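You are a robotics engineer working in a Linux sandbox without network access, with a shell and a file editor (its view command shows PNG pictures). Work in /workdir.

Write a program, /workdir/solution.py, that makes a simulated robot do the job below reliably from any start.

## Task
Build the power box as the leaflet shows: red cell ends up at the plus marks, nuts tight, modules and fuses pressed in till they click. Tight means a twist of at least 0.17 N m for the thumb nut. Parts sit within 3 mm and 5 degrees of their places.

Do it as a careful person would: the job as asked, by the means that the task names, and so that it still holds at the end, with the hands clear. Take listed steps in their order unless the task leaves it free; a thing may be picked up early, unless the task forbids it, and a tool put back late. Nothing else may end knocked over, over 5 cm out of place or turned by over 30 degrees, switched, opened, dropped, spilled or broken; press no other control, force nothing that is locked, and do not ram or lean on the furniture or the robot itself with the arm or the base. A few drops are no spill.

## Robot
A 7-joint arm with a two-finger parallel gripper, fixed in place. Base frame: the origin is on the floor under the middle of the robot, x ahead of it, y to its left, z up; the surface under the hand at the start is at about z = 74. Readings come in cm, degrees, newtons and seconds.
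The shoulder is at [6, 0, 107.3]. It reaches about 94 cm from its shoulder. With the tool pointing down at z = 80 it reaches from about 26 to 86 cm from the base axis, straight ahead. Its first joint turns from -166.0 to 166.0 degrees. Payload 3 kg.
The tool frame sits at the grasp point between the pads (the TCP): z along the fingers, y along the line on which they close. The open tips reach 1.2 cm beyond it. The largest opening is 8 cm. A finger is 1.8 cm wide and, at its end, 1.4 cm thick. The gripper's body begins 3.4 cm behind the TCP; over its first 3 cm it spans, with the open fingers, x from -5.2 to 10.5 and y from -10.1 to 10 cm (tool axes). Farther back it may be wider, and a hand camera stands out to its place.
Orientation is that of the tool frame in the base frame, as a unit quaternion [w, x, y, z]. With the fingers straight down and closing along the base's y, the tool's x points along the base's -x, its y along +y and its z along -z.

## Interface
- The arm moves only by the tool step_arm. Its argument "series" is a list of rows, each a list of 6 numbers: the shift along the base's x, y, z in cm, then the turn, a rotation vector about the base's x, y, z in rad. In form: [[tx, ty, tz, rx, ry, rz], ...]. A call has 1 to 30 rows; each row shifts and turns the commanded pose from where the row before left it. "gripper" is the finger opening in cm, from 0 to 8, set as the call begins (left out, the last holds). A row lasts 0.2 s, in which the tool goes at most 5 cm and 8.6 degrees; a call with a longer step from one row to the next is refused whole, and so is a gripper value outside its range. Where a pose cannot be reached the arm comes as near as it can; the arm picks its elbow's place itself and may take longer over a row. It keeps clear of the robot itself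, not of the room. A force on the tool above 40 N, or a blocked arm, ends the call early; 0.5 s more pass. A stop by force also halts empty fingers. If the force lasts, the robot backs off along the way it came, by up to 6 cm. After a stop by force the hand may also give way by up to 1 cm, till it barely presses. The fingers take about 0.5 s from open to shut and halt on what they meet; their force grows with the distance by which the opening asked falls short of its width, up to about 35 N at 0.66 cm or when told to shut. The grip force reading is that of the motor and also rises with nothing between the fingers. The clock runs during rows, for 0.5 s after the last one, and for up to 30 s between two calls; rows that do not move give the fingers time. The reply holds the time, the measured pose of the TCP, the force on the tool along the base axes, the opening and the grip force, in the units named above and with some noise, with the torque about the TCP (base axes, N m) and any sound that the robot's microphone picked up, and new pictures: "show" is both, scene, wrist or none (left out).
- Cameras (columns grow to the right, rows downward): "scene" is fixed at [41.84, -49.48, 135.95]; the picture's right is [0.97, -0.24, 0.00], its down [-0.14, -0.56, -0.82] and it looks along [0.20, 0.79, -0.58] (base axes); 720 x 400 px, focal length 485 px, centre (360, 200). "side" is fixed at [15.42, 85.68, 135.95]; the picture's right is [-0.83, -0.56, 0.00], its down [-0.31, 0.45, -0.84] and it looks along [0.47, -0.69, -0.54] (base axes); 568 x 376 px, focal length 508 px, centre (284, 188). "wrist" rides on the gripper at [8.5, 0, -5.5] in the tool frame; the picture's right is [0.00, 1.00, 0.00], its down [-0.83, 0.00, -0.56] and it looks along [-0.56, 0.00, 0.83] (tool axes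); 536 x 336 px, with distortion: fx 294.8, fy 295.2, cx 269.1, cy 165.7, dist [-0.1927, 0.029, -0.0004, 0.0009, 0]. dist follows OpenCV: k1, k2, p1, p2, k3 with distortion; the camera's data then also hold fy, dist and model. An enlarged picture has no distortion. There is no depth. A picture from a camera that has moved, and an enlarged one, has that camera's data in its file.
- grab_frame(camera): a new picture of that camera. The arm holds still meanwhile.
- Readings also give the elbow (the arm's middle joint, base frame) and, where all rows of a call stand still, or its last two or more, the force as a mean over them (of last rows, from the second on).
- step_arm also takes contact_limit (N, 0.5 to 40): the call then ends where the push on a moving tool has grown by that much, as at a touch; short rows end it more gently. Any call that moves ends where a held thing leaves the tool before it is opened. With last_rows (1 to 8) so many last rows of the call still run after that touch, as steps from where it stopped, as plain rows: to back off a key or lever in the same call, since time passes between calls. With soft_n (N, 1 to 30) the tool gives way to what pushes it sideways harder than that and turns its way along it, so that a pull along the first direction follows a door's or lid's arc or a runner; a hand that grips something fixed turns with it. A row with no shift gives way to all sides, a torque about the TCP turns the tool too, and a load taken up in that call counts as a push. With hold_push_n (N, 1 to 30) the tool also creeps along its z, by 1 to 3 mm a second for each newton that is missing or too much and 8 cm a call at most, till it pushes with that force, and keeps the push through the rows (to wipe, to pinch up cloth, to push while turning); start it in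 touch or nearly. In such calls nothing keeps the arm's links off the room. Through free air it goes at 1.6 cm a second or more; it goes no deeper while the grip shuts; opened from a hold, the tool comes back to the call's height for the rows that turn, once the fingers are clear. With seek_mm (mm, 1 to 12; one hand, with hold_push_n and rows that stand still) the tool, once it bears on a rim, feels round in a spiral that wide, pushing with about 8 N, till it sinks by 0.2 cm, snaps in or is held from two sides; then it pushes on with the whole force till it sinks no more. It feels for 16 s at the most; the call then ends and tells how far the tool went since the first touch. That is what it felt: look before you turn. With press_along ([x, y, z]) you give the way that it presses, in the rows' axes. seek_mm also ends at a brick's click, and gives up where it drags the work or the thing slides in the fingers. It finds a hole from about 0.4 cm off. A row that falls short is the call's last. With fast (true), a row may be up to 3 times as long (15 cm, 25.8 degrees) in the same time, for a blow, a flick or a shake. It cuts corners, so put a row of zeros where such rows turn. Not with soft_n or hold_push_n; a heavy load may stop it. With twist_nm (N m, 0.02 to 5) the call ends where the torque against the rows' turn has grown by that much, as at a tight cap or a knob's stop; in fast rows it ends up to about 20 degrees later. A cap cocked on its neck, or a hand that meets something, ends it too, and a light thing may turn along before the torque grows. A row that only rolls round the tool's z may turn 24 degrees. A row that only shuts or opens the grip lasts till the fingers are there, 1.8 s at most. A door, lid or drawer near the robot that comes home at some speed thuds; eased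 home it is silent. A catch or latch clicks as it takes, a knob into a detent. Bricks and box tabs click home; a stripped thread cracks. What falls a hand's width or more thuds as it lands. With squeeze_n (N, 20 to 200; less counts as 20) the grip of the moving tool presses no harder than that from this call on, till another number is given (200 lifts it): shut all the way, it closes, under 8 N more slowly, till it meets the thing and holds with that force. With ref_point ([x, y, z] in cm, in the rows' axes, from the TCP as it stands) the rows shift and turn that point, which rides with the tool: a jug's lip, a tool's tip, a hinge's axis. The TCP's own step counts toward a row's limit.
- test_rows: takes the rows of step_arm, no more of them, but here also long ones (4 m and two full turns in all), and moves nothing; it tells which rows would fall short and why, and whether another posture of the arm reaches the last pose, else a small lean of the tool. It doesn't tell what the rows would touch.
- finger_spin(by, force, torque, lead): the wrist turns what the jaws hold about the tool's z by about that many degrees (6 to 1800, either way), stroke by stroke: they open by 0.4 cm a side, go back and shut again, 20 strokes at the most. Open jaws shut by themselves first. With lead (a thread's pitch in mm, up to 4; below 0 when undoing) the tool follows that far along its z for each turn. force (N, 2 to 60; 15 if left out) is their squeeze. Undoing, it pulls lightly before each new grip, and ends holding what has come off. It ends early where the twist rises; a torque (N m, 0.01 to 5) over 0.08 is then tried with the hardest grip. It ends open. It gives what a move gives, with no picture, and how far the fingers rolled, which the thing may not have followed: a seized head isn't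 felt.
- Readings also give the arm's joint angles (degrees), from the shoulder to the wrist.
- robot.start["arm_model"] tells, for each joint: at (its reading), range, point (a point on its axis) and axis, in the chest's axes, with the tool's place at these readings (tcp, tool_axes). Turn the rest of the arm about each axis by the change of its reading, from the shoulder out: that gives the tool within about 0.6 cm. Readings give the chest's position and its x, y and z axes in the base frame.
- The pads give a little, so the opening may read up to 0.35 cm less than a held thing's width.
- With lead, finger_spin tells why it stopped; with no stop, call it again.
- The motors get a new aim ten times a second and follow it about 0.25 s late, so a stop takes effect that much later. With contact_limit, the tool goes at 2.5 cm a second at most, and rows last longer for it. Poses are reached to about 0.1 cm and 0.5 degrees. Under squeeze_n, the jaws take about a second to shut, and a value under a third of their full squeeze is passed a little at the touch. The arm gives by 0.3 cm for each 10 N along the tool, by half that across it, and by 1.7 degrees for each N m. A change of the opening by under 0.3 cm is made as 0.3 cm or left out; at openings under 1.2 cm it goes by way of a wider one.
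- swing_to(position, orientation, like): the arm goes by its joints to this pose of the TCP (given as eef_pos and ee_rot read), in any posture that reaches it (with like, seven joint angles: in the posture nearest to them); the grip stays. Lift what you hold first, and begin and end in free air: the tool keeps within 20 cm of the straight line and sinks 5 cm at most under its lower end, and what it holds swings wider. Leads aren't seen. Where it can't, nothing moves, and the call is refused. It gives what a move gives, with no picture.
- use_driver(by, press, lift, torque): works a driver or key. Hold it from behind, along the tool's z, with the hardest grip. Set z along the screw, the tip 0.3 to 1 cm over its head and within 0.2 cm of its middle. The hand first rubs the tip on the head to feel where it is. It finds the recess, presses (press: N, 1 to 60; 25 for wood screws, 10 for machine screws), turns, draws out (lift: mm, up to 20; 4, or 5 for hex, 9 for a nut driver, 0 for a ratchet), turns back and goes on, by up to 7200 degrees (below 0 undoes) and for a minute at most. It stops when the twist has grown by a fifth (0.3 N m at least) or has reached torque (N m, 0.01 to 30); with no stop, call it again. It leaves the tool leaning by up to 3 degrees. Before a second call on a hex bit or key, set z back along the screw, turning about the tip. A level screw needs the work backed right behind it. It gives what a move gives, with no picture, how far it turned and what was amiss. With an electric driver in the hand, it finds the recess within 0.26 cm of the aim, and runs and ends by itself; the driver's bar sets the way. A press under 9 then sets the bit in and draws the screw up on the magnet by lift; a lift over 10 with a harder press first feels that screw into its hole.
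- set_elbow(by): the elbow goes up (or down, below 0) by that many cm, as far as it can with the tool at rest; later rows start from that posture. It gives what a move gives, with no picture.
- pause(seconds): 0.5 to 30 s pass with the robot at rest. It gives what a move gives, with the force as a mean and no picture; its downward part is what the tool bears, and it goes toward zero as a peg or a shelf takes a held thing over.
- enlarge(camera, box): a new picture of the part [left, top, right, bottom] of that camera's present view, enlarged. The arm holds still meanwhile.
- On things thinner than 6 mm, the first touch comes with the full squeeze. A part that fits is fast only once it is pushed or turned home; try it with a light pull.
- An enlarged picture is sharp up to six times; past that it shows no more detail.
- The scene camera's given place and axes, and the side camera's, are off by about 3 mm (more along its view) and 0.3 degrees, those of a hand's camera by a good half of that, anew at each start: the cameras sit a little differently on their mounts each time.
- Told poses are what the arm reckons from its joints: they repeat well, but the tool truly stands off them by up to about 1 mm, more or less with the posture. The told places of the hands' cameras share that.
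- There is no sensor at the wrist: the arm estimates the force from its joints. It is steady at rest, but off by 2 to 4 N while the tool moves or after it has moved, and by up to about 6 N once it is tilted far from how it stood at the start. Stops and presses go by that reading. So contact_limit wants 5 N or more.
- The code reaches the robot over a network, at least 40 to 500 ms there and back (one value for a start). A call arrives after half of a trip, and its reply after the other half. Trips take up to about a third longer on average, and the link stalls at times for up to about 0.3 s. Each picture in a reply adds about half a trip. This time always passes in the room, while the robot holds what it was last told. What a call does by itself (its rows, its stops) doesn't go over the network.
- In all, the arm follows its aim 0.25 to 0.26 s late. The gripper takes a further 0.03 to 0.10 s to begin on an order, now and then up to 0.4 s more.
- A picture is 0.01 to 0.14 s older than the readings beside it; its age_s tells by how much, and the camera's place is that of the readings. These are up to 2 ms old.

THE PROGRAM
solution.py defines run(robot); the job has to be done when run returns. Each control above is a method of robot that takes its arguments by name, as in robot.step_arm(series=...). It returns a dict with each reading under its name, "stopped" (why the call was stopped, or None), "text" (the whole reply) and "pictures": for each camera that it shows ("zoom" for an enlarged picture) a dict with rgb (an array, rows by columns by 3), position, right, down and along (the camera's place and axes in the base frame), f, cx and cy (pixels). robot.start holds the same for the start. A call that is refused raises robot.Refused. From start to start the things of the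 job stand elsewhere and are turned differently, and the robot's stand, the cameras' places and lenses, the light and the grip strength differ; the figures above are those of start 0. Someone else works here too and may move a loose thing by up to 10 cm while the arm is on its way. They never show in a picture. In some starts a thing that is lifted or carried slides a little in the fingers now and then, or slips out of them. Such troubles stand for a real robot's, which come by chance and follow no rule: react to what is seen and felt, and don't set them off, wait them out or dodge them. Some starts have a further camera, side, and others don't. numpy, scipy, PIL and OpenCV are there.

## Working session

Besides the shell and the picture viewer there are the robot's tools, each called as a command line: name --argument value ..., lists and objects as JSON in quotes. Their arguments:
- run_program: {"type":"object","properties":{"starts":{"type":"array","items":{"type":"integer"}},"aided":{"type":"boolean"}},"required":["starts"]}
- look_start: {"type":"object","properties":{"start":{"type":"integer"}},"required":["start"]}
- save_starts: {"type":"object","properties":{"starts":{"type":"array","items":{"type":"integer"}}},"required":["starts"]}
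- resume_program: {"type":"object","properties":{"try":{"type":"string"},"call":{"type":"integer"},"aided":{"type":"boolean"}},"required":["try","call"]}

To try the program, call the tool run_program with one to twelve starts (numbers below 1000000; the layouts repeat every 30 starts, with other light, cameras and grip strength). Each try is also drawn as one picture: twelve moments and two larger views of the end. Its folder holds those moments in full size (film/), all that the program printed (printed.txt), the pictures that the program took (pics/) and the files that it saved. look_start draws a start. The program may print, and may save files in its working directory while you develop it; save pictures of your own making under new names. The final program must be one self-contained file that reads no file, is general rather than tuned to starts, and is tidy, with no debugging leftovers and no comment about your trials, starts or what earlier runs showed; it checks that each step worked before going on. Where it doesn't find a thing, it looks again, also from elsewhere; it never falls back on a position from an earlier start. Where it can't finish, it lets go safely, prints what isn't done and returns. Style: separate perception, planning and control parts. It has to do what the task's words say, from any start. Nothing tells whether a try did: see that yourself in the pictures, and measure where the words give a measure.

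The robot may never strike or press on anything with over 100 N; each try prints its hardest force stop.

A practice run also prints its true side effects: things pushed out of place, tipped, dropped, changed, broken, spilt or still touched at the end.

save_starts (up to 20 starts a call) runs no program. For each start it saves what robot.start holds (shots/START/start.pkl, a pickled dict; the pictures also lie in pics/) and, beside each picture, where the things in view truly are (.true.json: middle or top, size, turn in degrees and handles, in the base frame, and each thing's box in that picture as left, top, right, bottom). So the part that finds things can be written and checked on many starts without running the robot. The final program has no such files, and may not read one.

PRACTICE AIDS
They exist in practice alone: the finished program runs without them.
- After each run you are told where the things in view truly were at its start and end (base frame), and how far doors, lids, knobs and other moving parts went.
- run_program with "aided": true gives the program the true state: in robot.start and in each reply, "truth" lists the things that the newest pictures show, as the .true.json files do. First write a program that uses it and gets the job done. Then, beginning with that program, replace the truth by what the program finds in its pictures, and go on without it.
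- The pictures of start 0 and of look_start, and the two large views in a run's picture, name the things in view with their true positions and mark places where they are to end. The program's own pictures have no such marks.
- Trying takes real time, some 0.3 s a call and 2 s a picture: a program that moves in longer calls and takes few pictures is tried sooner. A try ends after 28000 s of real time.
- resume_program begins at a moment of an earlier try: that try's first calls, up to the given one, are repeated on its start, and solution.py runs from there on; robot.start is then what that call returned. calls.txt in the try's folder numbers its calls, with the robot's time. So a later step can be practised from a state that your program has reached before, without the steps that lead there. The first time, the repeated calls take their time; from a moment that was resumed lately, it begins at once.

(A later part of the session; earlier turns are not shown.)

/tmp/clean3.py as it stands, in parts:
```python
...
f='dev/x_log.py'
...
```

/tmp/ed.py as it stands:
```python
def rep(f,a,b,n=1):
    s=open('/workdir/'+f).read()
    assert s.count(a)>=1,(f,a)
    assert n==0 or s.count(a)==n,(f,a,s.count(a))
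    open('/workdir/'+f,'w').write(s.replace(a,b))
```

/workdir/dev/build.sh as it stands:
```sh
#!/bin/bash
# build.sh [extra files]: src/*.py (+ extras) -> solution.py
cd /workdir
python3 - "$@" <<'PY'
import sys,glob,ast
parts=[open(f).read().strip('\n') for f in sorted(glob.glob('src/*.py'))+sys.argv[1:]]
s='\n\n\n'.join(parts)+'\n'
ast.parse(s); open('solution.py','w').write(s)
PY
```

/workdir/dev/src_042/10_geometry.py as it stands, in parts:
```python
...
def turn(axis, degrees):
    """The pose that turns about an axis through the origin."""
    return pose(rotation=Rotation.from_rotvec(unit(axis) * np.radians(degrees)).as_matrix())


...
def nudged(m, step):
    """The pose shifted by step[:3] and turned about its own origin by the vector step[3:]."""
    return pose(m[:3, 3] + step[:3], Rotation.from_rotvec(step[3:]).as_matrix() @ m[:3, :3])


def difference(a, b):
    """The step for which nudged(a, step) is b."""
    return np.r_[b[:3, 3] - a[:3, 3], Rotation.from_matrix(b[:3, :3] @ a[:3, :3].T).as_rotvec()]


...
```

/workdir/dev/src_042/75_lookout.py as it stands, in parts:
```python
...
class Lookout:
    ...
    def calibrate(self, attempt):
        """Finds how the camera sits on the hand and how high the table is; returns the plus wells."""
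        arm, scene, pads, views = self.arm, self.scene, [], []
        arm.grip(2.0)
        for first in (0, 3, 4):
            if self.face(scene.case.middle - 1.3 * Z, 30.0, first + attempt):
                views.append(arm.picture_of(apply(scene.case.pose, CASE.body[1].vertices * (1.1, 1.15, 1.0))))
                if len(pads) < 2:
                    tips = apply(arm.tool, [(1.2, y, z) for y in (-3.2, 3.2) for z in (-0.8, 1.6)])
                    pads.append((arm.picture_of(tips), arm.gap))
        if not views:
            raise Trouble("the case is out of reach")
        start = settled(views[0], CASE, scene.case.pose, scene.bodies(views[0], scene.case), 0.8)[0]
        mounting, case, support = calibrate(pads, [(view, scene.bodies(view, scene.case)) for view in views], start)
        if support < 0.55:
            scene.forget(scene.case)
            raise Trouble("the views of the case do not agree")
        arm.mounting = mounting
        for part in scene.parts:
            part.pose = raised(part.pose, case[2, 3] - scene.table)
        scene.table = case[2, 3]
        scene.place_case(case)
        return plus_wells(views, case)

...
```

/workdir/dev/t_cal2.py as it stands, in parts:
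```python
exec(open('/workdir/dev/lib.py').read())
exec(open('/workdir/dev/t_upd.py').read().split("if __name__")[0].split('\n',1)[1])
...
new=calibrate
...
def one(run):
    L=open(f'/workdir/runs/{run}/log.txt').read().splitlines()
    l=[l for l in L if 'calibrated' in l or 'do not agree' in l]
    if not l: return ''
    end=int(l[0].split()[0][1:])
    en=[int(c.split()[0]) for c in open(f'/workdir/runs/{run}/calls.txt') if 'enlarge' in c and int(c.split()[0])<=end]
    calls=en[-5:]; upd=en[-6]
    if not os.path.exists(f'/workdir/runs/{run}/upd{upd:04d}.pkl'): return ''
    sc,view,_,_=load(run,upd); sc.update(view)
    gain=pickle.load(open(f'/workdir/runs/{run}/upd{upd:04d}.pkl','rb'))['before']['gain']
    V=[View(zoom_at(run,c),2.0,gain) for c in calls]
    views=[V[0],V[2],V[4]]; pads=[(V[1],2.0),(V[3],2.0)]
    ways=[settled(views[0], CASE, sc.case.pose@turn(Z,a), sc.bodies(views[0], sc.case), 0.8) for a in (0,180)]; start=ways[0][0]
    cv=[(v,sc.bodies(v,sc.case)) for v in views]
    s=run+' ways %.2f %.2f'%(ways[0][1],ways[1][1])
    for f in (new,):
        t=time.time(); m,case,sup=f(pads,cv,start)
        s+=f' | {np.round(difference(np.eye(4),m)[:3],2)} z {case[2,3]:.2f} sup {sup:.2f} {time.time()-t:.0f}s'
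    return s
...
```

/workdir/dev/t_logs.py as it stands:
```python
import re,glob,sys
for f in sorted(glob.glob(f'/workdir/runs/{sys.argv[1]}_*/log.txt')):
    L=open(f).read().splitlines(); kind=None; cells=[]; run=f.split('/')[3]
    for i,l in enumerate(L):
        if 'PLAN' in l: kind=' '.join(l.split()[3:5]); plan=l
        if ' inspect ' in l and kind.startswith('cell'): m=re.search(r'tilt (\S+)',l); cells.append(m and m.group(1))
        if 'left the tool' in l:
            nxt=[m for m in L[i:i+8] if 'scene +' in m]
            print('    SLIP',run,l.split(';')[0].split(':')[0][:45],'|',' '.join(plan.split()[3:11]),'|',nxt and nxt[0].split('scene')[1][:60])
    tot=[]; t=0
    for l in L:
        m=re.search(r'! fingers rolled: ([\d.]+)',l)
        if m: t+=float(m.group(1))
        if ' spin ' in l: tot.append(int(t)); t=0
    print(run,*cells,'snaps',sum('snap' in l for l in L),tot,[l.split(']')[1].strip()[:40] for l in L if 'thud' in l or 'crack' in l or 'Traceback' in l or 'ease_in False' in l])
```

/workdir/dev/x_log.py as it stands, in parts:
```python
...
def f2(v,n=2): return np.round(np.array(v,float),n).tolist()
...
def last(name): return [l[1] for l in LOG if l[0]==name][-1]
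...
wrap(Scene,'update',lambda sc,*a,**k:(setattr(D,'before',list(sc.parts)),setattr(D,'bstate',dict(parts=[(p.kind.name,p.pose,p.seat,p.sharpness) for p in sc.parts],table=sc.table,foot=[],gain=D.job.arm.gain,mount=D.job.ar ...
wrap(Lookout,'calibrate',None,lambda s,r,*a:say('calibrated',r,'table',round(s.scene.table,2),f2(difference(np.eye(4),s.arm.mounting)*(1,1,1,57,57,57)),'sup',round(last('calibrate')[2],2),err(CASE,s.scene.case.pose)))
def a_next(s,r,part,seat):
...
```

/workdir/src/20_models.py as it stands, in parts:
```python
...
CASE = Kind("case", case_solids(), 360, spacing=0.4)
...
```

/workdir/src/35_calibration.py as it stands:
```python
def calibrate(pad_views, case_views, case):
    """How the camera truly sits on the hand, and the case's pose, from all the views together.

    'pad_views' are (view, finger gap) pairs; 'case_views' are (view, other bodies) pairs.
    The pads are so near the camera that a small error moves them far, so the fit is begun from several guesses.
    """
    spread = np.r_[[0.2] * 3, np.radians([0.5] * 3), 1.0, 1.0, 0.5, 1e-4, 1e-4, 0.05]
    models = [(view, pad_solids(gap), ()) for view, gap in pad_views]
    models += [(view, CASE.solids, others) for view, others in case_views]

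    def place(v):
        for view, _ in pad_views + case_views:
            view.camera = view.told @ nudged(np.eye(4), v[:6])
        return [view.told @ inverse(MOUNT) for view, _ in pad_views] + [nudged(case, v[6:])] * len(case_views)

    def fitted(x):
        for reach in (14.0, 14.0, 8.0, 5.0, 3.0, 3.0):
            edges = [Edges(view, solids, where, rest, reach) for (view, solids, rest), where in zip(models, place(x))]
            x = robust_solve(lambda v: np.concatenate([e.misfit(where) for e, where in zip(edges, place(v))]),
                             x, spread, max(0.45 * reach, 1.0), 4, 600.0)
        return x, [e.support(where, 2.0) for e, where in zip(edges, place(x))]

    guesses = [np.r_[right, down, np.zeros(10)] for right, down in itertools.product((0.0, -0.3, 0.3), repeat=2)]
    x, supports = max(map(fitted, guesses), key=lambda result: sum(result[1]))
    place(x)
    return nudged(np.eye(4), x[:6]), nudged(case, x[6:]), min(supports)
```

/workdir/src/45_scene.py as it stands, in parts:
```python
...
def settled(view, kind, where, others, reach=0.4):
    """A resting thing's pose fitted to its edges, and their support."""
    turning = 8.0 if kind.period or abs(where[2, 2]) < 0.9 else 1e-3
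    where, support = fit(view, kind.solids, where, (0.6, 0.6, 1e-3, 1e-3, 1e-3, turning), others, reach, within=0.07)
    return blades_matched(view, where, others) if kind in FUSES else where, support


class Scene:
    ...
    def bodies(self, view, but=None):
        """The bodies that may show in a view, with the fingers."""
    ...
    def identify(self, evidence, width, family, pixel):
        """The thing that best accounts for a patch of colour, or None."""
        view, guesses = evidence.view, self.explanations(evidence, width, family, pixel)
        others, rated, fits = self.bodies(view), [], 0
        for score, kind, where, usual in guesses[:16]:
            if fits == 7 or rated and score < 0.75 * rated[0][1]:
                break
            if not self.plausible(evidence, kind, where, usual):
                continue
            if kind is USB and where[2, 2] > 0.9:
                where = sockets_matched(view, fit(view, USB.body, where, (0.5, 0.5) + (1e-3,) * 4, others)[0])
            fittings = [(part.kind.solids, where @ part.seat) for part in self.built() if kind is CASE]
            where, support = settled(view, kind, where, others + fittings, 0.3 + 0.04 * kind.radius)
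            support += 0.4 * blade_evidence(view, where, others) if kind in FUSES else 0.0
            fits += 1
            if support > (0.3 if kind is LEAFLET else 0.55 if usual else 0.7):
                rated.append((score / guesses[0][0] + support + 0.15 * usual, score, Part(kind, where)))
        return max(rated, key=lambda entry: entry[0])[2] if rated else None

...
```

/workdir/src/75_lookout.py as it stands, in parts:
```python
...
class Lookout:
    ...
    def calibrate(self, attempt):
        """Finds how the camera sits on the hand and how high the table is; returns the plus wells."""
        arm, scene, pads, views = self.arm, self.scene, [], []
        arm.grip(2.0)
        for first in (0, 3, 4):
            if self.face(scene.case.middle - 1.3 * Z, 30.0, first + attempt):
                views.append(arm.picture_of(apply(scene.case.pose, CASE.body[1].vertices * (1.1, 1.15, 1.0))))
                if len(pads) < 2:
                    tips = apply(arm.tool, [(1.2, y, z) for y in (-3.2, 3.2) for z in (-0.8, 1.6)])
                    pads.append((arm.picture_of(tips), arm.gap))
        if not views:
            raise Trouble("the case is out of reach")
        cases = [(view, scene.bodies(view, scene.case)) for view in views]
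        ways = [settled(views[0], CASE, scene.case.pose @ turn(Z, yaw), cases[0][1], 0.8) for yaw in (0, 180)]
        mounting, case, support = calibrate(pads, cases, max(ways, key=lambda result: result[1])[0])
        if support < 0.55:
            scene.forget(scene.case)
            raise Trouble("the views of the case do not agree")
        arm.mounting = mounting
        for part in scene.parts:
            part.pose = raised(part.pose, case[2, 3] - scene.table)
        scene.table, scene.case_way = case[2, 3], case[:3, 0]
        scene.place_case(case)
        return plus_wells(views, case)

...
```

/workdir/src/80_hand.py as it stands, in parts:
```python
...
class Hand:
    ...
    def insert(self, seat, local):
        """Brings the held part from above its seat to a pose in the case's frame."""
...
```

```bash
cd /workdir && cat > /tmp/e.py <<'EOF'
import sys; sys.path.insert(0,'/workdir/dev')
from ed import rep
rep('src/75_lookout.py','''        cases = [(view, scene.bodies(view, scene.case)) for view in views]
        ways = [settled(views[0], CASE, scene.case.pose @ turn(Z, yaw), cases[0][1], 0.8) for yaw in (0, 180)]
        mounting, case, support = calibrate(pads, cases, max(ways, key=lambda result: result[1])[0])
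        if support < 0.55:
''','''        start = settled(views[0], CASE, scene.case.pose, scene.bodies(views[0], scene.case), 0.8)[0]
        mounting, case, supports = calibrate(pads, [(view, scene.bodies(view, scene.case)) for view in views], start)
        if min(supports[:len(pads)]) < 0.55 or min(supports[len(pads):]) < 0.7:
''')
rep('src/35_calibration.py','''    """How the camera truly sits on the hand, and the case's pose, from all the views together.
''','''    """How the camera truly sits on the hand and the case's pose, from all the views together; and each view's support.
''')
rep('src/35_calibration.py','''nudged(case, x[6:]), min(supports)''','''nudged(case, x[6:]), supports''')
rep('src/45_scene.py','''0.55 if usual else 0.7):''','''0.55 if usual and not fittings else 0.7):''')
rep('dev/x_log.py',"round(last('calibrate')[2],2)","f2(last('calibrate')[2])")
rep('dev/t_cal2.py','''    for f in (new,):
        t=time.time(); m,case,sup=f(pads,cv,start)
        s+=f' | {np.round(difference(np.eye(4),m)[:3],2)} z {case[2,3]:.2f} sup {sup:.2f} {time.time()-t:.0f}s\'''','''    s=run
    for w,_ in ways:
        m,case,sup=new(pads,cv,w); s+=f' | {np.round(sup,2)}\'''')
EOF
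python3 /tmp/e.py; awk 'length>120' src/*.py; OMP_NUM_THREADS=1 timeout 280 python3 dev/t_flip.py '043_*' '042_*' '039_*' | sed 's/np.float64//g' | tail -3; OMP_NUM_THREADS=1 timeout 290 python3 dev/t_cal2.py
```

```text
whole 47 min sup [(0.88), (0.9), (0.91), (0.93), (0.95), (0.96), (0.97), (0.97)]
not refound []
wrong [('039_start91/upd0183.pkl', (1.0), 4, True, [0.39, 4.04], (0.93), ((0.38951087467257545), (4.037017316093414))), ('042_start151/upd0187.pkl', (1.0), 4, True, [0.36, 4.22], (0.88), ((0.3586614655286475), (4.220931964689438)))]
037_start11 | [0.87 0.86 1.   0.99 0.99] | [0.87 0.86 0.48 0.55 0.53]
037_start13 | [0.93 0.86 1.   0.99 1.  ] | [0.93 0.86 0.53 0.54 0.4 ]
037_start14 | [0.9  0.95 1.   0.99 1.  ] | [0.9  0.95 0.47 0.54 0.54]
037_start9 | [0.89 0.91 1.   1.   1.  ] | [0.89 0.92 0.54 0.53 0.54]
038_start15 | [0.86 0.9  1.   1.   0.99] | [0.87 0.91 0.46 0.54 0.54]
038_start16 | [0.86 0.81 1.   1.   1.  ] | [0.86 0.81 0.46 0.55 0.53]
038_start17 | [0.9  0.74 1.   1.   1.  ] | [0.9  0.74 0.52 0.53 0.53]
038_start18 | [0.88 0.95 1.   1.   1.  ] | [0.88 0.95 0.38 0.54 0.55]
039_start127 | [0.95 0.86 1.   1.   1.  ] | [0.95 0.86 0.48 0.52 0.54]
039_start130 | [0.9  0.95 1.   1.   1.  ] | [0.9  0.94 0.41 0.55 0.53]
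039_start36 | [0.87 0.92 0.99 0.99 0.99] | [0.87 0.92 0.5  0.54 0.54]
039_start38 | [0.87 0.93 1.   1.   1.  ] | [0.87 0.93 0.38 0.55 0.54]
039_start42 | [0.9 0.9 1.  1.  1. ] | [0.9  0.9  0.54 0.38 0.53]
039_start49 | [0.88 0.92 1.   1.   0.99] | [0.88 0.92 0.49 0.53 0.52]
039_start62 | [0.86 0.89 1.   1.   1.  ] | [0.86 0.89 0.38 0.53 0.53]
039_start65 | [0.82 0.95 1.   1.   1.  ] | [0.83 0.95 0.5  0.54 0.53]
039_start74 | [0.91 0.97 1.   1.   1.  ] | [0.91 0.97 0.39 0.54 0.54]
039_start75 | [0.9  0.91 1.   1.   0.99] | [0.89 0.92 0.46 0.54 0.53]
039_start91 | [0.79 0.85 1.   1.   1.  ] | [0.79 0.85 0.55 0.53 0.53]
039_start93 | [0.91 0.92 1.   1.   0.99] | [0.91 0.92 0.48 0.53 0.53]
042_start104 | [0.84 0.95 1.   0.99 0.99] | [0.84 0.95 0.46 0.55 0.54]
042_start123 | [0.88 0.92 1.   1.   1.  ] | [0.87 0.92 0.48 0.53 0.53]
042_start151 | [0.9  0.84 1.   1.   1.  ] | [0.9  0.84 0.38 0.55 0.53]
042_start66 | [0.94 0.92 1.   0.99 1.  ] | [0.94 0.92 0.49 0.54 0.53]
043_start104 | [0.84 0.95 0.99 0.99 0.99] | [0.84 0.95 0.48 0.55 0.54]
043_start180 | [0.91 0.92 1.   0.99 0.99] | [0.91 0.92 0.46 0.53 0.53]
043_start212 | [0.91 0.8  1.   1.   1.  ] | [0.91 0.8  0.46 0.54 0.53]
043_start244 | [0.92 0.9  1.   0.98 0.99] | [0.92 0.9  0.48 0.54 0.53]
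043_start275 | [0.84 0.93 1.   1.   0.99] | [0.84 0.93 0.5  0.56 0.53]
043_start307 | [0.91 0.89 1.   1.   1.  ] | [0.91 0.88 0.48 0.54 0.53]
043_start338 | [0.84 0.89 0.99 0.99 0.99] | [0.83 0.89 0.39 0.53 0.53]
043_start369 | [0.88 0.88 1.   1.   1.  ] | [0.89 0.87 0.54 0.54 0.53]
043_start400 | [0.85 0.95 1.   1.   1.  ] | [0.85 0.95 0.46 0.55 0.53]
043_start431 | [0.89 0.85 1.   1.   1.  ] | [0.89 0.86 0.46 0.54 0.53]
043_start462 | [0.83 0.89 1.   1.   0.99] | [0.83 0.89 0.55 0.46 0.46]
043_start493 | [0.9  0.87 0.99 0.99 0.99] | [0.9  0.87 0.53 0.55 0.37]
```

```bash
cd /workdir && grep -B6 -A3 "did not close" runs/043_start493/log.txt | cut -c1-200; for r in 104 307 400; do grep -B2 -A2 "setback" runs/043_start$r/log.txt | cut -c1-170; done; dev/build.sh dev/x_log.py
```

```text
[132 258s]  ease_in True calls 1 [-0.05, -0.02, -0.13] [-0.4, 1.0, -0.8]
[135 260s]    case [0.01, -0.03, 0.11] sup 0.85 true-est [0.11, 0.11, -0.07] tilt 0/0 dyaw 0
[135 260s]  inspect [-0.01, 0.0] sup 0.95 true-est [0.04, 0.12, -0.09] tilt 0/0 dyaw 0
[135 260s] in place: a cell with its red end up
[138 264s] PLAN copper link [40.3, 36.2, 74.7] HOME yaw 8>1 pitch -0>-0 w 2.8 open 4.8 level 14 true-est [0.07, 0.08, -0.15] tilt 0/0 dyaw -0
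[141 271s]  hover corr [0.08, 0.04] [np.float64(1.0)] true-est [0.15, 0.06, -0.15] tilt 0/0 dyaw -0
[145 278s] setback: the fingers did not close on the copper link as they should
[148 282s]  scene + [('copper link', [31.0, 38.0, 75.0])] - []
[150 284s] PLAN copper link [64.3, 54.5, 74.7] HOME yaw 29>1 pitch 6>6 w 2.8 open 4.8 level 14 true-est [0.01, 0.09, -0.15] tilt 0/0 dyaw 0
[153 292s]  hover corr [0.06, 0.11] [np.float64(1.0)] true-est [0.06, 0.13, -0.15] tilt 0/0 dyaw 0
[373 972s]  scene + [] - [('yellow fuse', [54.0, -28.0, 75.0])]
[373 972s]        yellow fuse [53.9, -29.8, 74.6] 0 sup 0.0
[373 972s] setback: the yellow fuse is not where it was
[376 977s]  scene + [('yellow fuse', [56.0, -21.0, 75.0])] - []
[379 980s] PLAN yellow fuse [55.8, -21.0, 74.6] stage [52.0, -24.0] yaw -86>-105 pitch 30>-60 w 2.9 open 4.1 level 5 true-est [0.01, 0.16, -0.18] tilt 90/90 dyaw 0
--
[425 1068s]  scene + [] - [('green fuse', [64.0, -32.0, 75.0])]
[425 1068s]        green fuse [63.0, -33.2, 74.6] 0 sup 0.61
[425 1068s] setback: the green fuse is not where it was
[428 1074s]  scene + [('green fuse', [64.0, -32.0, 75.0])] - []
[431 1077s] PLAN green fuse [64.0, -32.0, 74.6] stage [62.0, -32.0] yaw -133>-105 pitch 30>-60 w 2.9 open 4.9 level 5 true-est [-0.01, 0.12, -0.18] tilt 90/90 dyaw 0
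[304 891s]        orange fuse [28.1, 12.9, 75.6] 0 sup 0.0
[304 891s]        orange fuse [24.8, 11.8, 75.6] 0 sup 0.0
[304 891s] setback: the orange fuse is not where it was
[307 894s] PLAN orange fuse [56.9, -1.7, 74.6] stage [58.0, -3.0] yaw 25>25 pitch -0>-0 w 2.9 open 4.9 level 3 true-est [0.08, 0.09, -0.18] tilt 90/90 dyaw 0
[310 903s]  hover corr [0.04, 0.09] [np.float64(0.98)] true-est [0.1, 0.05, -0.18] tilt 90/90 dyaw 0
[232 680s]  scene + [] - [('thumb nut', [51.0, 21.0, 75.0])]
[232 680s]        thumb nut [50.5, 20.6, 74.2] 1 sup 0.0
[232 680s] setback: the thumb nut is not where it was
[235 686s]  scene + [('thumb nut', [53.0, 26.0, 75.0])] - []
[238 689s] PLAN thumb nut [53.2, 25.7, 75.0] HOME yaw -255>88 pitch -0>0 w 2.45 open 4.45 level 14 true-est [-0.01, 0.12, -0.22] tilt 0/0 dyaw 0
```

run_program --starts '[338,512,523,554,585,616,647,678,709,721,753,786]' --aided true

```text
start 338: the program ran to its end; ended at 1189 s after 486 calls; force stops 0; side effects: none; picture: runs/044_start338/film.png
truly, at the start (base frame, cm): power box case middle [76.4, 8.2, 79.8], turned -90.0 degrees; battery cell middle [65.3, 17.2, 77.5], turned -23.0 degrees; battery cell middle [79.4, 27.0, 75.6], turned -113.0 degrees; battery cell middle [59.7, 37.4, 75.6], turned 162.0 degrees; battery cell middle [70.3, 38.2, 77.5], turned -14.0 degrees; copper link middle [61.8, -1.1, 74.6], turned 151.0 degrees; copper link middle [53.3, 20.7, 74.6], turned 73.0 degrees; clamp plate middle [58.4, 10.9, 74.5], turned -101.0 degrees; thumb nut middle [44.1, 25.1, 74.8], turned -129.0 degrees; thumb nut middle [49.0, 2.7, 74.8], turned 42.0 degrees; yellow fuse middle [45.1, -7.2, 74.4], turned 123.0 degrees; green fuse middle [79.6, -11.1, 74.4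], turned -178.0 degrees; orange fuse middle [53.7, -6.8, 74.4], turned -10.0 degrees; usb module middle [85.2, -16.7, 76.0], turned 93.0 degrees; lamp module middle [72.5, -12.3, 76.0], turned -169.0 degrees
truly, at the end (base frame, cm): power box case middle [76.3, 8.2, 79.8], turned -90.0 degrees; battery cell middle [74.0, 16.8, 79.0], turned -23.0 degrees; battery cell middle [78.6, 16.8, 79.0], turned 64.0 degrees; battery cell middle [74.0, 11.3, 79.0], turned 76.0 degrees; battery cell middle [78.6, 11.3, 79.0], turned -29.0 degrees; copper link middle [76.3, 16.8, 83.1], turned 91.0 degrees; copper link middle [76.4, 11.3, 83.1], turned 90.0 degrees; clamp plate middle [76.3, 14.0, 84.3], turned -89.0 degrees; thumb nut middle [76.3, 11.2, 85.6], turned 143.0 degrees; thumb nut middle [76.3, 16.8, 85.6], turned 20.0 degrees; yellow fuse middle [72.8, 5.4, 78.2], turned 91.0 degrees; green fuse middle [72.9, 1.9, 78.3], turned 90.0 degrees; orange fuse middle [72.9, -1.6, 78.2], turned 91.0 degrees; usb module middle [79.3, 4.6, 77.5], turned -89.0 degrees; lamp module middle [79.4, -0.8, 77.5], turned -154.0 degrees; power box leaflet middle [97.6, 9.4, 87.3], turned -92.0 degrees
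setback: the fingers did not close on the copper link as they should
setback: the yellow fuse slipped out of the fingers
the power box is built

start 512: the program ran to its end; ended at 1185 s after 419 calls; force stops 0; side effects: none; picture: runs/044_start512/film.png
truly, at the start (base frame, cm): power box case middle [66.0, 5.5, 79.8], turned -91.0 degrees; battery cell middle [66.9, 23.2, 77.5], turned 10.0 degrees; battery cell middle [80.5, 22.3, 75.6], turned 12.0 degrees; battery cell middle [74.7, 22.1, 77.5], turned -85.0 degrees; battery cell middle [60.4, 32.7, 77.5], turned -20.0 degrees; copper link middle [47.4, 20.3, 74.6], turned -78.0 degrees; copper link middle [74.2, 38.9, 74.6], turned 164.0 degrees; clamp plate middle [47.6, 2.6, 74.5], turned -84.0 degrees; thumb nut middle [46.3, 13.8, 74.8], turned -81.0 degrees; thumb nut middle [54.2, 10.1, 74.8], turned 79.0 degrees; yellow fuse middle [54.9, -15.9, 74.4], turned 19.0 degrees; green fuse middle [56.1, -32.9, 74.4], turned 144.0 degrees; orange fuse middle [70.2, -15.2, 74.4], turned -6.0 degrees; usb module middle [71.5, -24.0, 76.0], turned 159.0 degrees; lamp module middle [80.4, -11.9, 76.0], turned 166.0 degrees
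truly, at the end (base frame, cm): power box case middle [66.0, 5.5, 79.8], turned -91.0 degrees; battery cell middle [63.9, 14.2, 79.0], turned 9.0 degrees; battery cell middle [63.8, 8.6, 79.0], turned 172.0 degrees; battery cell middle [68.5, 14.1, 79.0], turned -86.0 degrees; battery cell middle [68.4, 8.5, 79.0], turned -35.0 degrees; copper link middle [66.2, 14.1, 83.1], turned -91.0 degrees; copper link middle [66.1, 8.4, 83.1], turned 89.0 degrees; clamp plate middle [66.2, 11.3, 84.3], turned -91.0 degrees; thumb nut middle [66.1, 8.5, 85.6], turned -179.0 degrees; thumb nut middle [66.2, 14.1, 85.6], turned 42.0 degrees; yellow fuse middle [62.5, 2.7, 78.2], turned -90.0 degrees; green fuse middle [62.4, -0.8, 78.2], turned 89.0 degrees; orange fuse middle [62.4, -4.3, 78.2], turned -91.0 degrees; usb module middle [69.0, 1.7, 77.5], turned -91.0 degrees; lamp module middle [68.9, -3.7, 77.5], turned 165.0 degrees; fuse holder middle [63.0, -18.5, 75.1], turned -90.0 degrees
setback: the fingers did not close on the copper link as they should
the power box is built

start 523: the program ran to its end; ended at 1338 s after 558 calls; force stops 0; side effects: none; picture: runs/044_start523/film.png
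truly, at the start (base frame, cm): power box case middle [69.0, 17.7, 79.8], turned 1.0 degrees; battery cell middle [57.6, 39.5, 77.5], turned -30.0 degrees; battery cell middle [67.6, 35.2, 75.6], turned 81.0 degrees; battery cell middle [66.3, 46.4, 75.6], turned 161.0 degrees; battery cell middle [80.5, 42.0, 77.5], turned -23.0 degrees; copper link middle [40.4, 36.3, 74.6], turned -172.0 degrees; copper link middle [64.3, 54.6, 74.6], turned -151.0 degrees; clamp plate middle [72.6, -19.9, 74.5], turned -90.0 degrees; thumb nut middle [63.7, 29.4, 74.8], turned -35.0 degrees; thumb nut middle [50.4, 12.0, 74.8], turned -180.0 degrees; yellow fuse middle [75.2, -7.0, 74.4], turned -67.0 degrees; green fuse middle [69.5, -3.7, 74.4], turned -84.0 degrees; orange fuse middle [70.9, 2.9, 74.4], turned -160.0 degrees; usb module middle [89.4, -10.0, 76.0], turned 22.0 degrees; lamp module middle [77.7, 1.2, 76.0], turned 114.0 degrees; fuse holder middle [63.0, -3.5, 75.1], turned -90.0 degrees
truly, at the end (base frame, cm): power box case middle [69.0, 17.7, 79.8], turned 0.0 degrees; battery cell middle [60.4, 15.4, 79.0], turned -42.0 degrees; battery cell middle [60.4, 20.0, 79.0], turned -40.0 degrees; battery cell middle [66.0, 15.4, 79.0], turned 89.0 degrees; battery cell middle [65.9, 20.0, 79.0], turned -112.0 degrees; copper link middle [66.0, 17.8, 83.1], turned -178.0 degrees; copper link middle [60.4, 17.6, 83.1], turned -179.0 degrees; clamp plate middle [63.2, 17.7, 84.3], turned -178.0 degrees; thumb nut middle [60.4, 17.7, 85.6], turned 165.0 degrees; thumb nut middle [66.0, 17.7, 85.6], turned -169.0 degrees; yellow fuse middle [71.8, 14.3, 78.2], turned 0.0 degrees; green fuse middle [75.3, 14.3, 78.2], turned 0.0 degrees; orange fuse middle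 [78.8, 14.3, 78.2], turned 1.0 degrees; usb module middle [72.6, 20.8, 77.5], turned 0.0 degrees; lamp module middle [78.0, 20.8, 77.5], turned 130.0 degrees; power box leaflet middle [96.5, 18.5, 87.3], turned -87.0 degrees
setback: the copper link is not where it was
setback: the yellow fuse has slid in the fingers
setback: the yellow fuse has slid in the fingers
the power box is built

start 554: the program ran to its end; ended at 1154 s after 455 calls; force stops 0; side effects: none; picture: runs/044_start554/film.png
truly, at the start (base frame, cm): 
truly, at the end (base frame, cm): power box case middle [70.5, 5.1, 79.8], turned -89.0 degrees; battery cell middle [68.0, 13.6, 79.0], turned 12.0 degrees; battery cell middle [68.2, 8.1, 79.0], turned 173.0 degrees; battery cell middle [72.6, 13.8, 79.0], turned -118.0 degrees; battery cell middle [72.8, 8.2, 79.0], turned -16.0 degrees; copper link middle [70.5, 8.1, 83.1], turned -88.0 degrees; copper link middle [70.3, 13.7, 83.1], turned 91.0 degrees; clamp plate middle [70.4, 10.9, 84.3], turned -89.0 degrees; thumb nut middle [70.3, 13.7, 85.6], turned -108.0 degrees; thumb nut middle [70.4, 8.1, 85.6], turned -180.0 degrees; yellow fuse middle [67.1, 2.2, 78.3], turned -88.0 degrees; green fuse middle [67.1, -1.3, 78.2], turned -89.0 degrees; orange fuse middle [67.2, -4.8, 78.2], turned -88.0 degrees; usb module middle [73.6, 1.5, 77.5], turned -89.0 degrees; lamp module middle [73.7, -3.9, 77.5], turned 16.0 degrees; fuse holder middle [63.0, -18.5, 75.1], turned -90.0 degrees
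setback: the green fuse is not where it was
the power box is built

start 585: the program ran to its end; ended at 1148 s after 438 calls; force stops 0; side effects: none; picture: runs/044_start585/film.png
truly, at the start (base frame, cm): 
truly, at the end (base frame, cm): power box case middle [65.9, 4.6, 79.8], turned -88.0 degrees; battery cell middle [63.4, 13.1, 79.0], turned -10.0 degrees; battery cell middle [68.0, 13.2, 79.0], turned -135.0 degrees; battery cell middle [63.6, 7.4, 79.0], turned 137.0 degrees; battery cell middle [68.2, 7.7, 79.0], turned -25.0 degrees; copper link middle [65.7, 13.2, 83.1], turned -88.0 degrees; copper link middle [65.9, 7.6, 83.1], turned -88.0 degrees; clamp plate middle [65.8, 10.4, 84.3], turned -88.0 degrees; thumb nut middle [65.9, 7.6, 85.6], turned -80.0 degrees; thumb nut middle [65.7, 13.2, 85.6], turned -98.0 degrees; yellow fuse middle [62.5, 1.7, 78.2], turned -88.0 degrees; green fuse middle [62.6, -1.8, 78.2], turned -88.0 degrees; orange fuse middle [62.7, -5.3, 78.3], turned 92.0 degrees; usb module middle [69.1, 1.0, 77.5], turned -88.0 degrees; lamp module middle [69.2, -4.4, 77.6], turned -90.0 degrees; fuse holder middle [63.0, -18.5, 75.1], turned -90.0 degrees
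the power box is built

start 616: the program ran to its end; ended at 1163 s after 412 calls; force stops 0; side effects: none; picture: runs/044_start616/film.png
truly, at the start (base frame, cm): power box case middle [65.8, 8.5, 79.8], turned -90.0 degrees; battery cell middle [61.5, 28.3, 77.5], turned 5.0 degrees; battery cell middle [78.7, 20.6, 75.6], turned 94.0 degrees; battery cell middle [62.0, 34.2, 77.5], turned -76.0 degrees; battery cell middle [71.7, 38.0, 77.5], turned -35.0 degrees; copper link middle [51.0, 36.7, 74.6], turned 151.0 degrees; copper link middle [80.2, 1.7, 74.6], turned 138.0 degrees; clamp plate middle [44.9, 25.9, 74.5], turned 82.0 degrees; thumb nut middle [48.2, 12.2, 74.8], turned -115.0 degrees; thumb nut middle [49.4, 5.6, 74.8], turned -124.0 degrees; yellow fuse middle [56.1, -9.9, 74.4], turned 99.0 degrees; green fuse middle [56.1, -20.5, 74.4], turned -141.0 degrees; orange fuse middle [50.4, -5.5, 76.1], turned -74.0 degrees; usb module middle [80.5, -13.2, 76.0], turned -96.0 degrees; lamp module middle [64.8, -13.6, 76.0], turned -3.0 degrees; fuse holder middle [51.5, -9.4, 75.1], turned -74.0 degrees
truly, at the end (base frame, cm): power box case middle [65.7, 8.6, 79.8], turned -89.0 degrees; battery cell middle [63.2, 17.0, 79.0], turned -10.0 degrees; battery cell middle [63.4, 11.6, 79.0], turned 142.0 degrees; battery cell middle [67.8, 17.1, 79.0], turned -90.0 degrees; battery cell middle [68.0, 11.6, 79.0], turned -50.0 degrees; copper link middle [65.7, 11.6, 83.1], turned 91.0 degrees; copper link middle [65.6, 17.1, 83.1], turned 90.0 degrees; clamp plate middle [65.6, 14.4, 84.3], turned 91.0 degrees; thumb nut middle [65.6, 11.6, 85.6], turned -100.0 degrees; thumb nut middle [65.6, 17.2, 85.6],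 turned 126.0 degrees; yellow fuse middle [62.2, 5.7, 78.2], turned -89.0 degrees; green fuse middle [62.2, 2.2, 78.2], turned -89.0 degrees; orange fuse middle [62.3, -1.3, 78.2], turned -90.0 degrees; usb module middle [68.7, 4.9, 77.5], turned -90.0 degrees; lamp module middle [68.8, -0.5, 77.5], turned 13.0 degrees; fuse holder middle [51.5, -9.4, 75.1], turned -74.0 degrees
the power box is built

start 647: the program ran to its end; ended at 1161 s after 422 calls; force stops 1, the hardest at 40 N; side effects: none; picture: runs/044_start647/film.png
truly, at the start (base frame, cm): 
truly, at the end (base frame, cm): power box case middle [64.6, 10.1, 79.8], turned -99.0 degrees; battery cell middle [63.7, 18.9, 79.0], turned -8.0 degrees; battery cell middle [68.3, 18.2, 79.0], turned -90.0 degrees; battery cell middle [62.9, 13.5, 79.0], turned -54.0 degrees; battery cell middle [67.4, 12.8, 79.0], turned 25.0 degrees; copper link middle [66.1, 18.6, 83.1], turned 81.0 degrees; copper link middle [65.2, 13.2, 83.1], turned 81.0 degrees; clamp plate middle [65.6, 15.9, 84.3], turned 81.0 degrees; thumb nut middle [66.1, 18.6, 85.6], turned 42.0 degrees; thumb nut middle [65.1, 13.1, 85.6], turned 135.0 degrees; yellow fuse middle [60.7, 8.0, 78.2], turned -99.0 degrees; green fuse middle [60.2, 4.5, 78.2], turned -99.0 degrees; orange fuse middle [59.6, 1.1, 78.3], turned -99.0 degrees; usb module middle [67.0, 6.0, 77.5], turned -99.0 degrees; lamp module middle [66.1, 0.7, 77.5], turned -155.0 degrees; fuse holder middle [63.0, -13.5, 75.1], turned -90.0 degrees
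setback: the fingers met something beside the clamp plate
setback: the clamp plate is not where it was
setback: the orange fuse slipped out of the fingers
the power box is built

start 678: the program ran to its end; ended at 1178 s after 436 calls; force stops 0; side effects: none; picture: runs/044_start678/film.png
truly, at the start (base frame, cm): power box case middle [76.8, 11.2, 79.8], turned 88.0 degrees; battery cell middle [62.0, 24.7, 77.5], turned 6.0 degrees; battery cell middle [83.0, 29.8, 75.6], turned 173.0 degrees; battery cell middle [70.1, 30.5, 77.5], turned -104.0 degrees; battery cell middle [69.3, 39.7, 77.5], turned 8.0 degrees; copper link middle [45.9, 25.3, 74.6], turned 110.0 degrees; copper link middle [63.0, 8.2, 74.6], turned 126.0 degrees; clamp plate middle [45.9, 13.4, 74.5], turned 20.0 degrees; thumb nut middle [56.6, 13.3, 74.8], turned -33.0 degrees; thumb nut middle [64.1, 16.9, 74.8], turned 77.0 degrees; yellow fuse middle [80.0, -22.7, 74.4], turned 19.0 degrees; green fuse middle [65.4, -21.0, 74.4], turned 81.0 degrees; orange fuse middle [63.6, -6.1, 76.1], turned -116.0 degrees; usb module middle [75.8, -15.6, 76.0], turned -70.0 degrees; lamp module middle [75.2, -9.1, 76.0], turned -65.0 degrees
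truly, at the end (base frame, cm): power box case middle [76.8, 11.3, 79.8], turned 88.0 degrees; battery cell middle [78.8, 2.7, 79.0], turned -11.0 degrees; battery cell middle [79.0, 8.2, 79.0], turned 144.0 degrees; battery cell middle [74.2, 2.8, 79.0], turned -121.0 degrees; battery cell middle [74.4, 8.4, 79.0], turned -8.0 degrees; copper link middle [76.7, 8.4, 83.1], turned 88.0 degrees; copper link middle [76.6, 2.7, 83.1], turned 89.0 degrees; clamp plate middle [76.6, 5.6, 84.3], turned 89.0 degrees; thumb nut middle [76.7, 8.3, 85.6], turned -132.0 degrees; thumb nut middle [76.6, 2.7, 85.6], turned 163.0 degrees; yellow fuse middle [80.4, 14.0, 78.2], turned -92.0 degrees; green fuse middle [80.5, 17.5, 78.2], turned 88.0 degrees; orange fuse middle [80.6, 21.0, 78.2], turned -92.0 degrees; usb module middle [73.9, 15.1, 77.5], turned 88.0 degrees; lamp module middle [74.1, 20.5, 77.5], turned -36.0 degrees; power box leaflet middle [103.8, 12.6, 87.3], turned -88.0 degrees
setback: the yellow fuse has slid in the fingers
setback: the yellow fuse has slid in the fingers
the power box is built

start 709: the program ran to its end; ended at 1205 s after 456 calls; force stops 0; side effects: none; picture: runs/044_start709/film.png
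truly, at the start (base frame, cm): power box case middle [67.0, 25.4, 79.8], turned -90.0 degrees; battery cell middle [71.4, 43.5, 77.5], turned 22.0 degrees; battery cell middle [78.9, 43.5, 75.6], turned 24.0 degrees; battery cell middle [51.5, 51.3, 75.6], turned 135.0 degrees; battery cell middle [65.8, 46.1, 77.5], turned -4.0 degrees; copper link middle [45.5, 31.7, 74.6], turned -7.0 degrees; copper link middle [81.3, 20.6, 74.6], turned -6.0 degrees; clamp plate middle [53.1, 22.1, 74.5], turned -84.0 degrees; thumb nut middle [50.7, 38.0, 74.8], turned -63.0 degrees; thumb nut middle [53.4, 32.0, 74.8], turned 77.0 degrees; yellow fuse middle [70.2, 3.4, 74.4], turned -118.0 degrees; green fuse middle [66.7, -3.6, 76.1], turned -80.0 degrees; orange fuse middle [66.3, 8.6, 74.4], turned -38.0 degrees; usb module middle [77.9, 2.5, 76.0], turned 16.0 degrees; lamp module middle [81.2, 10.1, 76.0], turned -43.0 degrees
truly, at the end (base frame, cm): power box case middle [67.1, 25.4, 79.8], turned -90.0 degrees; battery cell middle [64.8, 34.0, 79.0], turned 23.0 degrees; battery cell middle [69.4, 34.1, 79.0], turned 139.0 degrees; battery cell middle [64.8, 28.5, 79.0], turned -42.0 degrees; battery cell middle [69.4, 28.5, 79.0], turned -19.0 degrees; copper link middle [67.1, 28.5, 83.1], turned -90.0 degrees; copper link middle [67.1, 34.0, 83.1], turned 91.0 degrees; clamp plate middle [67.1, 31.3, 84.3], turned -90.0 degrees; thumb nut middle [67.1, 28.4, 85.6], turned -164.0 degrees; thumb nut middle [67.1, 34.0, 85.6], turned 51.0 degrees; yellow fuse middle [63.6, 22.6, 78.3], turned -90.0 degrees; green fuse middle [63.6, 19.1, 78.2], turned -90.0 degrees; orange fuse middle [63.6, 15.6, 78.2], turned 90.0 degrees; usb module middle [70.1, 21.7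, 77.5], turned -90.0 degrees; lamp module middle [70.1, 16.3, 77.5], turned -43.0 degrees; fuse holder middle [66.0, 0.3, 75.1], turned -80.0 degrees
the power box is built

start 721: the program ran to its end; ended at 1383 s after 549 calls; force stops 0; side effects: none; picture: runs/044_start721/film.png
truly, at the start (base frame, cm): 
truly, at the end (base frame, cm): power box case middle [71.9, 16.9, 79.8], turned -81.0 degrees; battery cell middle [68.3, 24.9, 79.0], turned -25.0 degrees; battery cell middle [72.8, 25.7, 79.0], turned 54.0 degrees; battery cell middle [69.1, 19.4, 79.0], turned -118.0 degrees; battery cell middle [73.7, 20.2, 79.0], turned 21.0 degrees; copper link middle [70.6, 25.3, 83.1], turned -81.0 degrees; copper link middle [71.4, 19.8, 83.1], turned -81.0 degrees; clamp plate middle [71.0, 22.6, 84.3], turned 100.0 degrees; thumb nut middle [71.5, 19.8, 85.6], turned 174.0 degrees; thumb nut middle [70.6, 25.4, 85.6], turned -80.0 degrees; yellow fuse middle [68.9, 13.6, 78.2], turned -81.0 degrees; green fuse middle [69.4, 10.1, 78.2], turned 98.0 degrees; orange fuse middle [70.0, 6.7, 78.2], turned 99.0 degrees; usb module middle [75.5, 13.7, 77.5], turned -80.0 degrees; lamp module middle [76.3, 8.3, 77.5], turned 13.0 degrees; fuse holder middle [70.3, -7.1, 75.1], turned -83.0 degrees
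setback: the yellow fuse met something above the table
setback: the yellow fuse met something above the table
setback: the yellow fuse met something above the table
setback: the yellow fuse met something above the table
setback: the yellow fuse met something above the table
setback: the yellow fuse is not where it was
the power box is built

start 753: the program ran to its end; ended at 1228 s after 483 calls; force stops 0; side effects: none; picture: runs/044_start753/film.png
truly, at the start (base frame, cm): 
truly, at the end (base frame, cm): power box case middle [66.0, -15.1, 79.8], turned -90.0 degrees; battery cell middle [63.6, -6.5, 79.0], turned -8.0 degrees; battery cell middle [68.3, -6.5, 79.0], turned -83.0 degrees; battery cell middle [63.7, -12.0, 79.0], turned 60.0 degrees; battery cell middle [68.3, -12.0, 79.0], turned -21.0 degrees; copper link middle [65.9, -6.5, 83.1], turned -90.0 degrees; copper link middle [66.0, -12.1, 83.1], turned 91.0 degrees; clamp plate middle [66.0, -9.2, 84.3], turned 91.0 degrees; thumb nut middle [66.0, -12.1, 85.6], turned -91.0 degrees; thumb nut middle [66.0, -6.5, 85.6], turned 48.0 degrees; yellow fuse middle [62.5, -17.9, 78.2], turned -90.0 degrees; green fuse middle [62.5, -21.4, 78.2], turned -90.0 degrees; orange fuse middle [62.5, -24.9, 78.2], turned -90.0 degrees; usb module middle [69.0, -18.7, 77.5], turned -89.0 degrees; lamp module middle [69.0, -24.1, 77.5], turned 68.0 degrees; fuse holder middle [63.0, -38.5, 75.1], turned -90.0 degrees
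setback: the usb module is not where it was
the power box is built

start 786: the program ran to its end; ended at 2094 s after 1110 calls; force stops 0; side effects: none; picture: runs/044_start786/film.png
truly, at the start (base frame, cm): power box case middle [76.6, 9.3, 79.8], turned -96.0 degrees; battery cell middle [70.3, 31.5, 77.5], turned -5.0 degrees; battery cell middle [80.1, 30.5, 77.5], turned -97.0 degrees; battery cell middle [65.5, 38.4, 75.6], turned -96.0 degrees; battery cell middle [72.1, 26.3, 77.5], turned -10.0 degrees; copper link middle [57.0, 0.2, 74.6], turned -55.0 degrees; copper link middle [60.7, 30.8, 74.6], turned -15.0 degrees; clamp plate middle [60.8, 11.0, 74.5], turned 76.0 degrees; thumb nut middle [57.3, 23.2, 74.8], turned 86.0 degrees; thumb nut middle [52.3, 11.4, 74.8], turned 53.0 degrees; yellow fuse middle [51.7, -11.4, 74.4], turned -114.0 degrees; green fuse middle [58.1, -20.5, 74.4], turned 92.0 degrees; orange fuse middle [59.4, -9.1, 74.4], turned 168.0 degrees; usb module middle [75.0, -9.8, 76.0], turned 115.0 degrees; lamp module middle [84.1, -9.8, 76.0], turned 134.0 degrees; fuse holder middle [68.0, -13.5, 75.1], turned -90.0 degrees
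truly, at the end (base frame, cm): power box case middle [76.5, 9.4, 79.8], turned -96.0 degrees; battery cell middle [79.2, 12.1, 79.0], turned -25.0 degrees; battery cell middle [79.7, 17.7, 79.0], turned -103.0 degrees; battery cell middle [74.6, 12.6, 79.0], turned 99.0 degrees; battery cell middle [75.2, 18.1, 79.0], turned -15.0 degrees; copper link middle [77.4, 17.9, 83.1], turned -96.0 degrees; copper link middle [76.8, 12.4, 83.1], turned -95.0 degrees; clamp plate middle [77.1, 15.1, 84.3], turned 85.0 degrees; thumb nut middle [87.7, 16.0, 75.1], turned -1.0 degrees; thumb nut middle [77.4, 17.9, 85.6], turned -61.0 degrees; yellow fuse middle [51.7, -11.4, 74.4], turned -114.0 degrees; green fuse middle [58.1, -20.5, 74.4], turned 92.0 degrees; orange fuse middle [59.4, -9.1, 74.4], turned 168.0 degrees; usb module middle [75.0, -9.8, 76.0], turned 115.0 degrees; lamp module middle [84.1, -9.8, 76.0], turned 134.0 degrees; fuse holder middle [68.0, -13.5, 75.1], turned -90.0 degrees
setback: a thumb nut is not in its place
setback: a part is nowhere to be seen
setback: a part is nowhere to be seen
setback: a part is nowhere to be seen
setback: a part is nowhere to be seen
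setback: a part is nowhere to be seen
setback: a part is nowhere to be seen
setback: a part is nowhere to be seen
setback: a part is nowhere to be seen
setback: a part is nowhere to be seen
setback: a part is nowhere to be seen
setback: a part is nowhere to be seen
setback: a part is nowhere to be seen
setback: a part is nowhere to be seen
setback: a part is nowhere to be seen
setback: a part is nowhere to be seen
setback: a part is nowhere to be seen
setback: a part is nowhere to be seen
setback: a part is nowhere to be seen
setback: a part is nowhere to be seen
setback: a part is nowhere to be seen
setback: a part is nowhere to be seen
setback: a part is nowhere to be seen
setback: a part is nowhere to be seen
setback: a part is nowhere to be seen
stopping: gave up on a thumb nut
not done: a thumb nut, the usb module, the lamp module, the yellow fuse, the green fuse, the orange fuse
```

```bash
cd /workdir; python3 dev/t_logs.py '044'; grep -n "thumb nut" runs/044_start786/log.txt | head -8 | cut -c1-200; awk '/PLAN thumb nut/{n++} n>=2' runs/044_start786/log.txt | head -30 | cut -c1-230
```

```text
    SLIP 044_start338 [439 1105s]    ! stopped in row 4 | yellow fuse [45.1, -7.2, 74.5] stage [46.0, -6.0] |  + [('yellow fuse', [45.0, -7.0, 75.0])] - []
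044_start338 180/180 180/180 0/0 0/0 snaps 5 [2185, 2, 2167, 1] []
044_start512 180/180 0/0 180/180 0/0 snaps 5 [2168, 2, 2110, 51] []
044_start523 180/180 180/180 0/0 0/0 snaps 5 [2285, 46, 2149, 1] []
044_start554 None None 180/180 0/0 snaps 5 [2183, 1, 2182, 1] []
044_start585 180/180 0/0 180/180 0/0 snaps 5 [2175, 56, 2184, 2] []
044_start616 180/180 0/0 180/180 0/0 snaps 5 [2220, 33, 2096, 1] []
    SLIP 044_start647 [336 1006s]    ! stopped in row 1 | orange fuse [68.8, -16.1, 74.4] stage [60.0, -28.0] |  + [('orange fuse', [60.0, -28.0, 76.0])] - [('green fuse', 
044_start647 None 180/180 180/180 0/0 snaps 5 [2215, 2, 2143, 2] []
044_start678 180/180 0/0 180/180 0/0 snaps 5 [2492, 2, 2181, 1] []
044_start709 180/180 180/180 0/0 0/0 snaps 5 [2184, 2, 2140, 17] []
044_start721 None None 180/180 0/0 snaps 5 [2285, 1, 2154, 2] []
044_start753 180/180 180/180 0/0 0/0 snaps 5 [2225, 2, 2355, 2] []
044_start786 None 0/0 180/180 0/0 snaps 0 [90, 180, 2223, 2] []
3:[13 22s]  scene + [('fuse holder', [68.0, -13.0, 75.0]), ('clamp plate', [61.0, 11.0, 75.0]), ('cell', [70.0, 32.0, 78.0]), ('cell', [80.0, 31.0, 78.0]), ('cell', [72.0, 26.0, 78.0]), ('copper link'
5:[19 35s]  scene + [('yellow fuse', [52.0, -11.0, 75.0]), ('thumb nut', [52.0, 12.0, 75.0]), ('green fuse', [58.0, -20.0, 75.0]), ('copper link', [57.0, 0.0, 75.0])] - []
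86:[167 324s] PLAN thumb nut [57.2, 23.3, 74.9] HOME yaw 0>-6 pitch -0>-0 w 2.45 open 4.45 level 14 true-est [0.14, -0.12, -0.14] tilt 0/0 dyaw 0
102:[185 391s] setback: a thumb nut is not in its place
106:[230 467s] PLAN thumb nut [52.2, 11.5, 74.9] HOME yaw 0>-6 pitch -0>-0 w 2.45 open 4.45 level 14 true-est [0.07, -0.07, -0.14] tilt 0/0 dyaw 0
123:[245 671s] in place: a thumb nut
595:[1110 2094s] stopping: gave up on a thumb nut
596:[1110 2094s] not done: a thumb nut, the usb module, the lamp module, the yellow fuse, the green fuse, the orange fuse
[230 467s] PLAN thumb nut [52.2, 11.5, 74.9] HOME yaw 0>-6 pitch -0>-0 w 2.45 open 4.45 level 14 true-est [0.07, -0.07, -0.14] tilt 0/0 dyaw 0
[233 476s]  hover corr [0.08, 0.0] [np.float64(1.0)] true-est [0.13, -0.12, -0.14] tilt 0/0 dyaw 0
[236 482s]  gap 2.29 [0.1, 2.0, 2.0]
[238 486s]  hold: nominal true-est [-0.13, -0.11, 0.11] tilt 1/0 dyaw 0
[238 486s]     tight [-0.02, -0.03, 0.01] [-0.1, -0.1, 0.0] sup 0.87 true-est [-0.12, -0.08, 0.09] tilt 1/0 dyaw 0
[238 486s]    case [-0.02, -0.04, -0.05] sup 1.0 true-est [0.1, -0.2, -0.06] tilt 0/0 dyaw 0
[239 488s]  ease_in True calls 1 [0.07, -0.06, 0.01] [0.0, -0.5, 2.1]
[240 546s]    ! fingers rolled: 900.0
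[241 607s]    ! fingers rolled: 900.0
[242 650s]    ! fingers rolled: 423.0
[242 650s]    ! stopped: the twist at the wrist rose to the torque asked for
[242 650s]  spin 0.35 ['fingers rolled: 423.0', 'stopped: the twist at the wrist rose to the torque asked for'] [77.42, 18.02, 86.07] [-0.1, 0.2, 0.3]
[243 670s]    ! fingers rolled: 2.0
[243 670s]    ! stopped: the twist at the wrist rose to the torque asked for
[243 670s]  spin 0.35 ['fingers rolled: 2.0', 'stopped: the twist at the wrist rose to the torque asked for'] [77.42, 18.06, 86.07] [0.2, 0.6, 1.0]
[245 671s]    case [0.06, 0.05, 0.23] sup 1.0 true-est [-0.06, -0.16, -0.06] tilt 0/0 dyaw -0
[245 671s]  inspect [-0.07, 0.0] sup 0.94 true-est [-0.03, -0.18, -0.07] tilt 0/0 dyaw 0
[245 671s] in place: a thumb nut
[268 702s]  scene + [('orange fuse', [26.0, -4.0, 75.0])] - []
[272 710s]  scene + [] - [('green fuse', [58.0, -20.0, 75.0])]
[272 710s]        green fuse [58.2, -18.5, 74.5] 0 sup 0.48
[278 719s]  scene + [] - [('orange fuse', [26.0, -4.0, 75.0])]
[278 719s]        orange fuse [24.8, -4.0, 74.5] 0 sup 0.0
[278 719s]        orange fuse [29.3, -21.9, 74.5] 0 sup 0.0
[278 719s]        orange fuse [24.7, -23.1, 74.5] 0 sup 0.0
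[278 719s]        orange fuse [27.5, -21.1, 74.1] 1 sup 0.0
[278 719s]        orange fuse [25.5, -24.2, 74.5] 0 sup 0.0
[278 719s]        orange fuse [26.8, -19.8, 74.5] 0 sup 0.0
[278 719s]        orange fuse [27.3, -20.3, 74.1] 1 sup 0.0
[278 719s]        orange fuse [27.0, -22.1, 77.5] -1 sup 0.0
```

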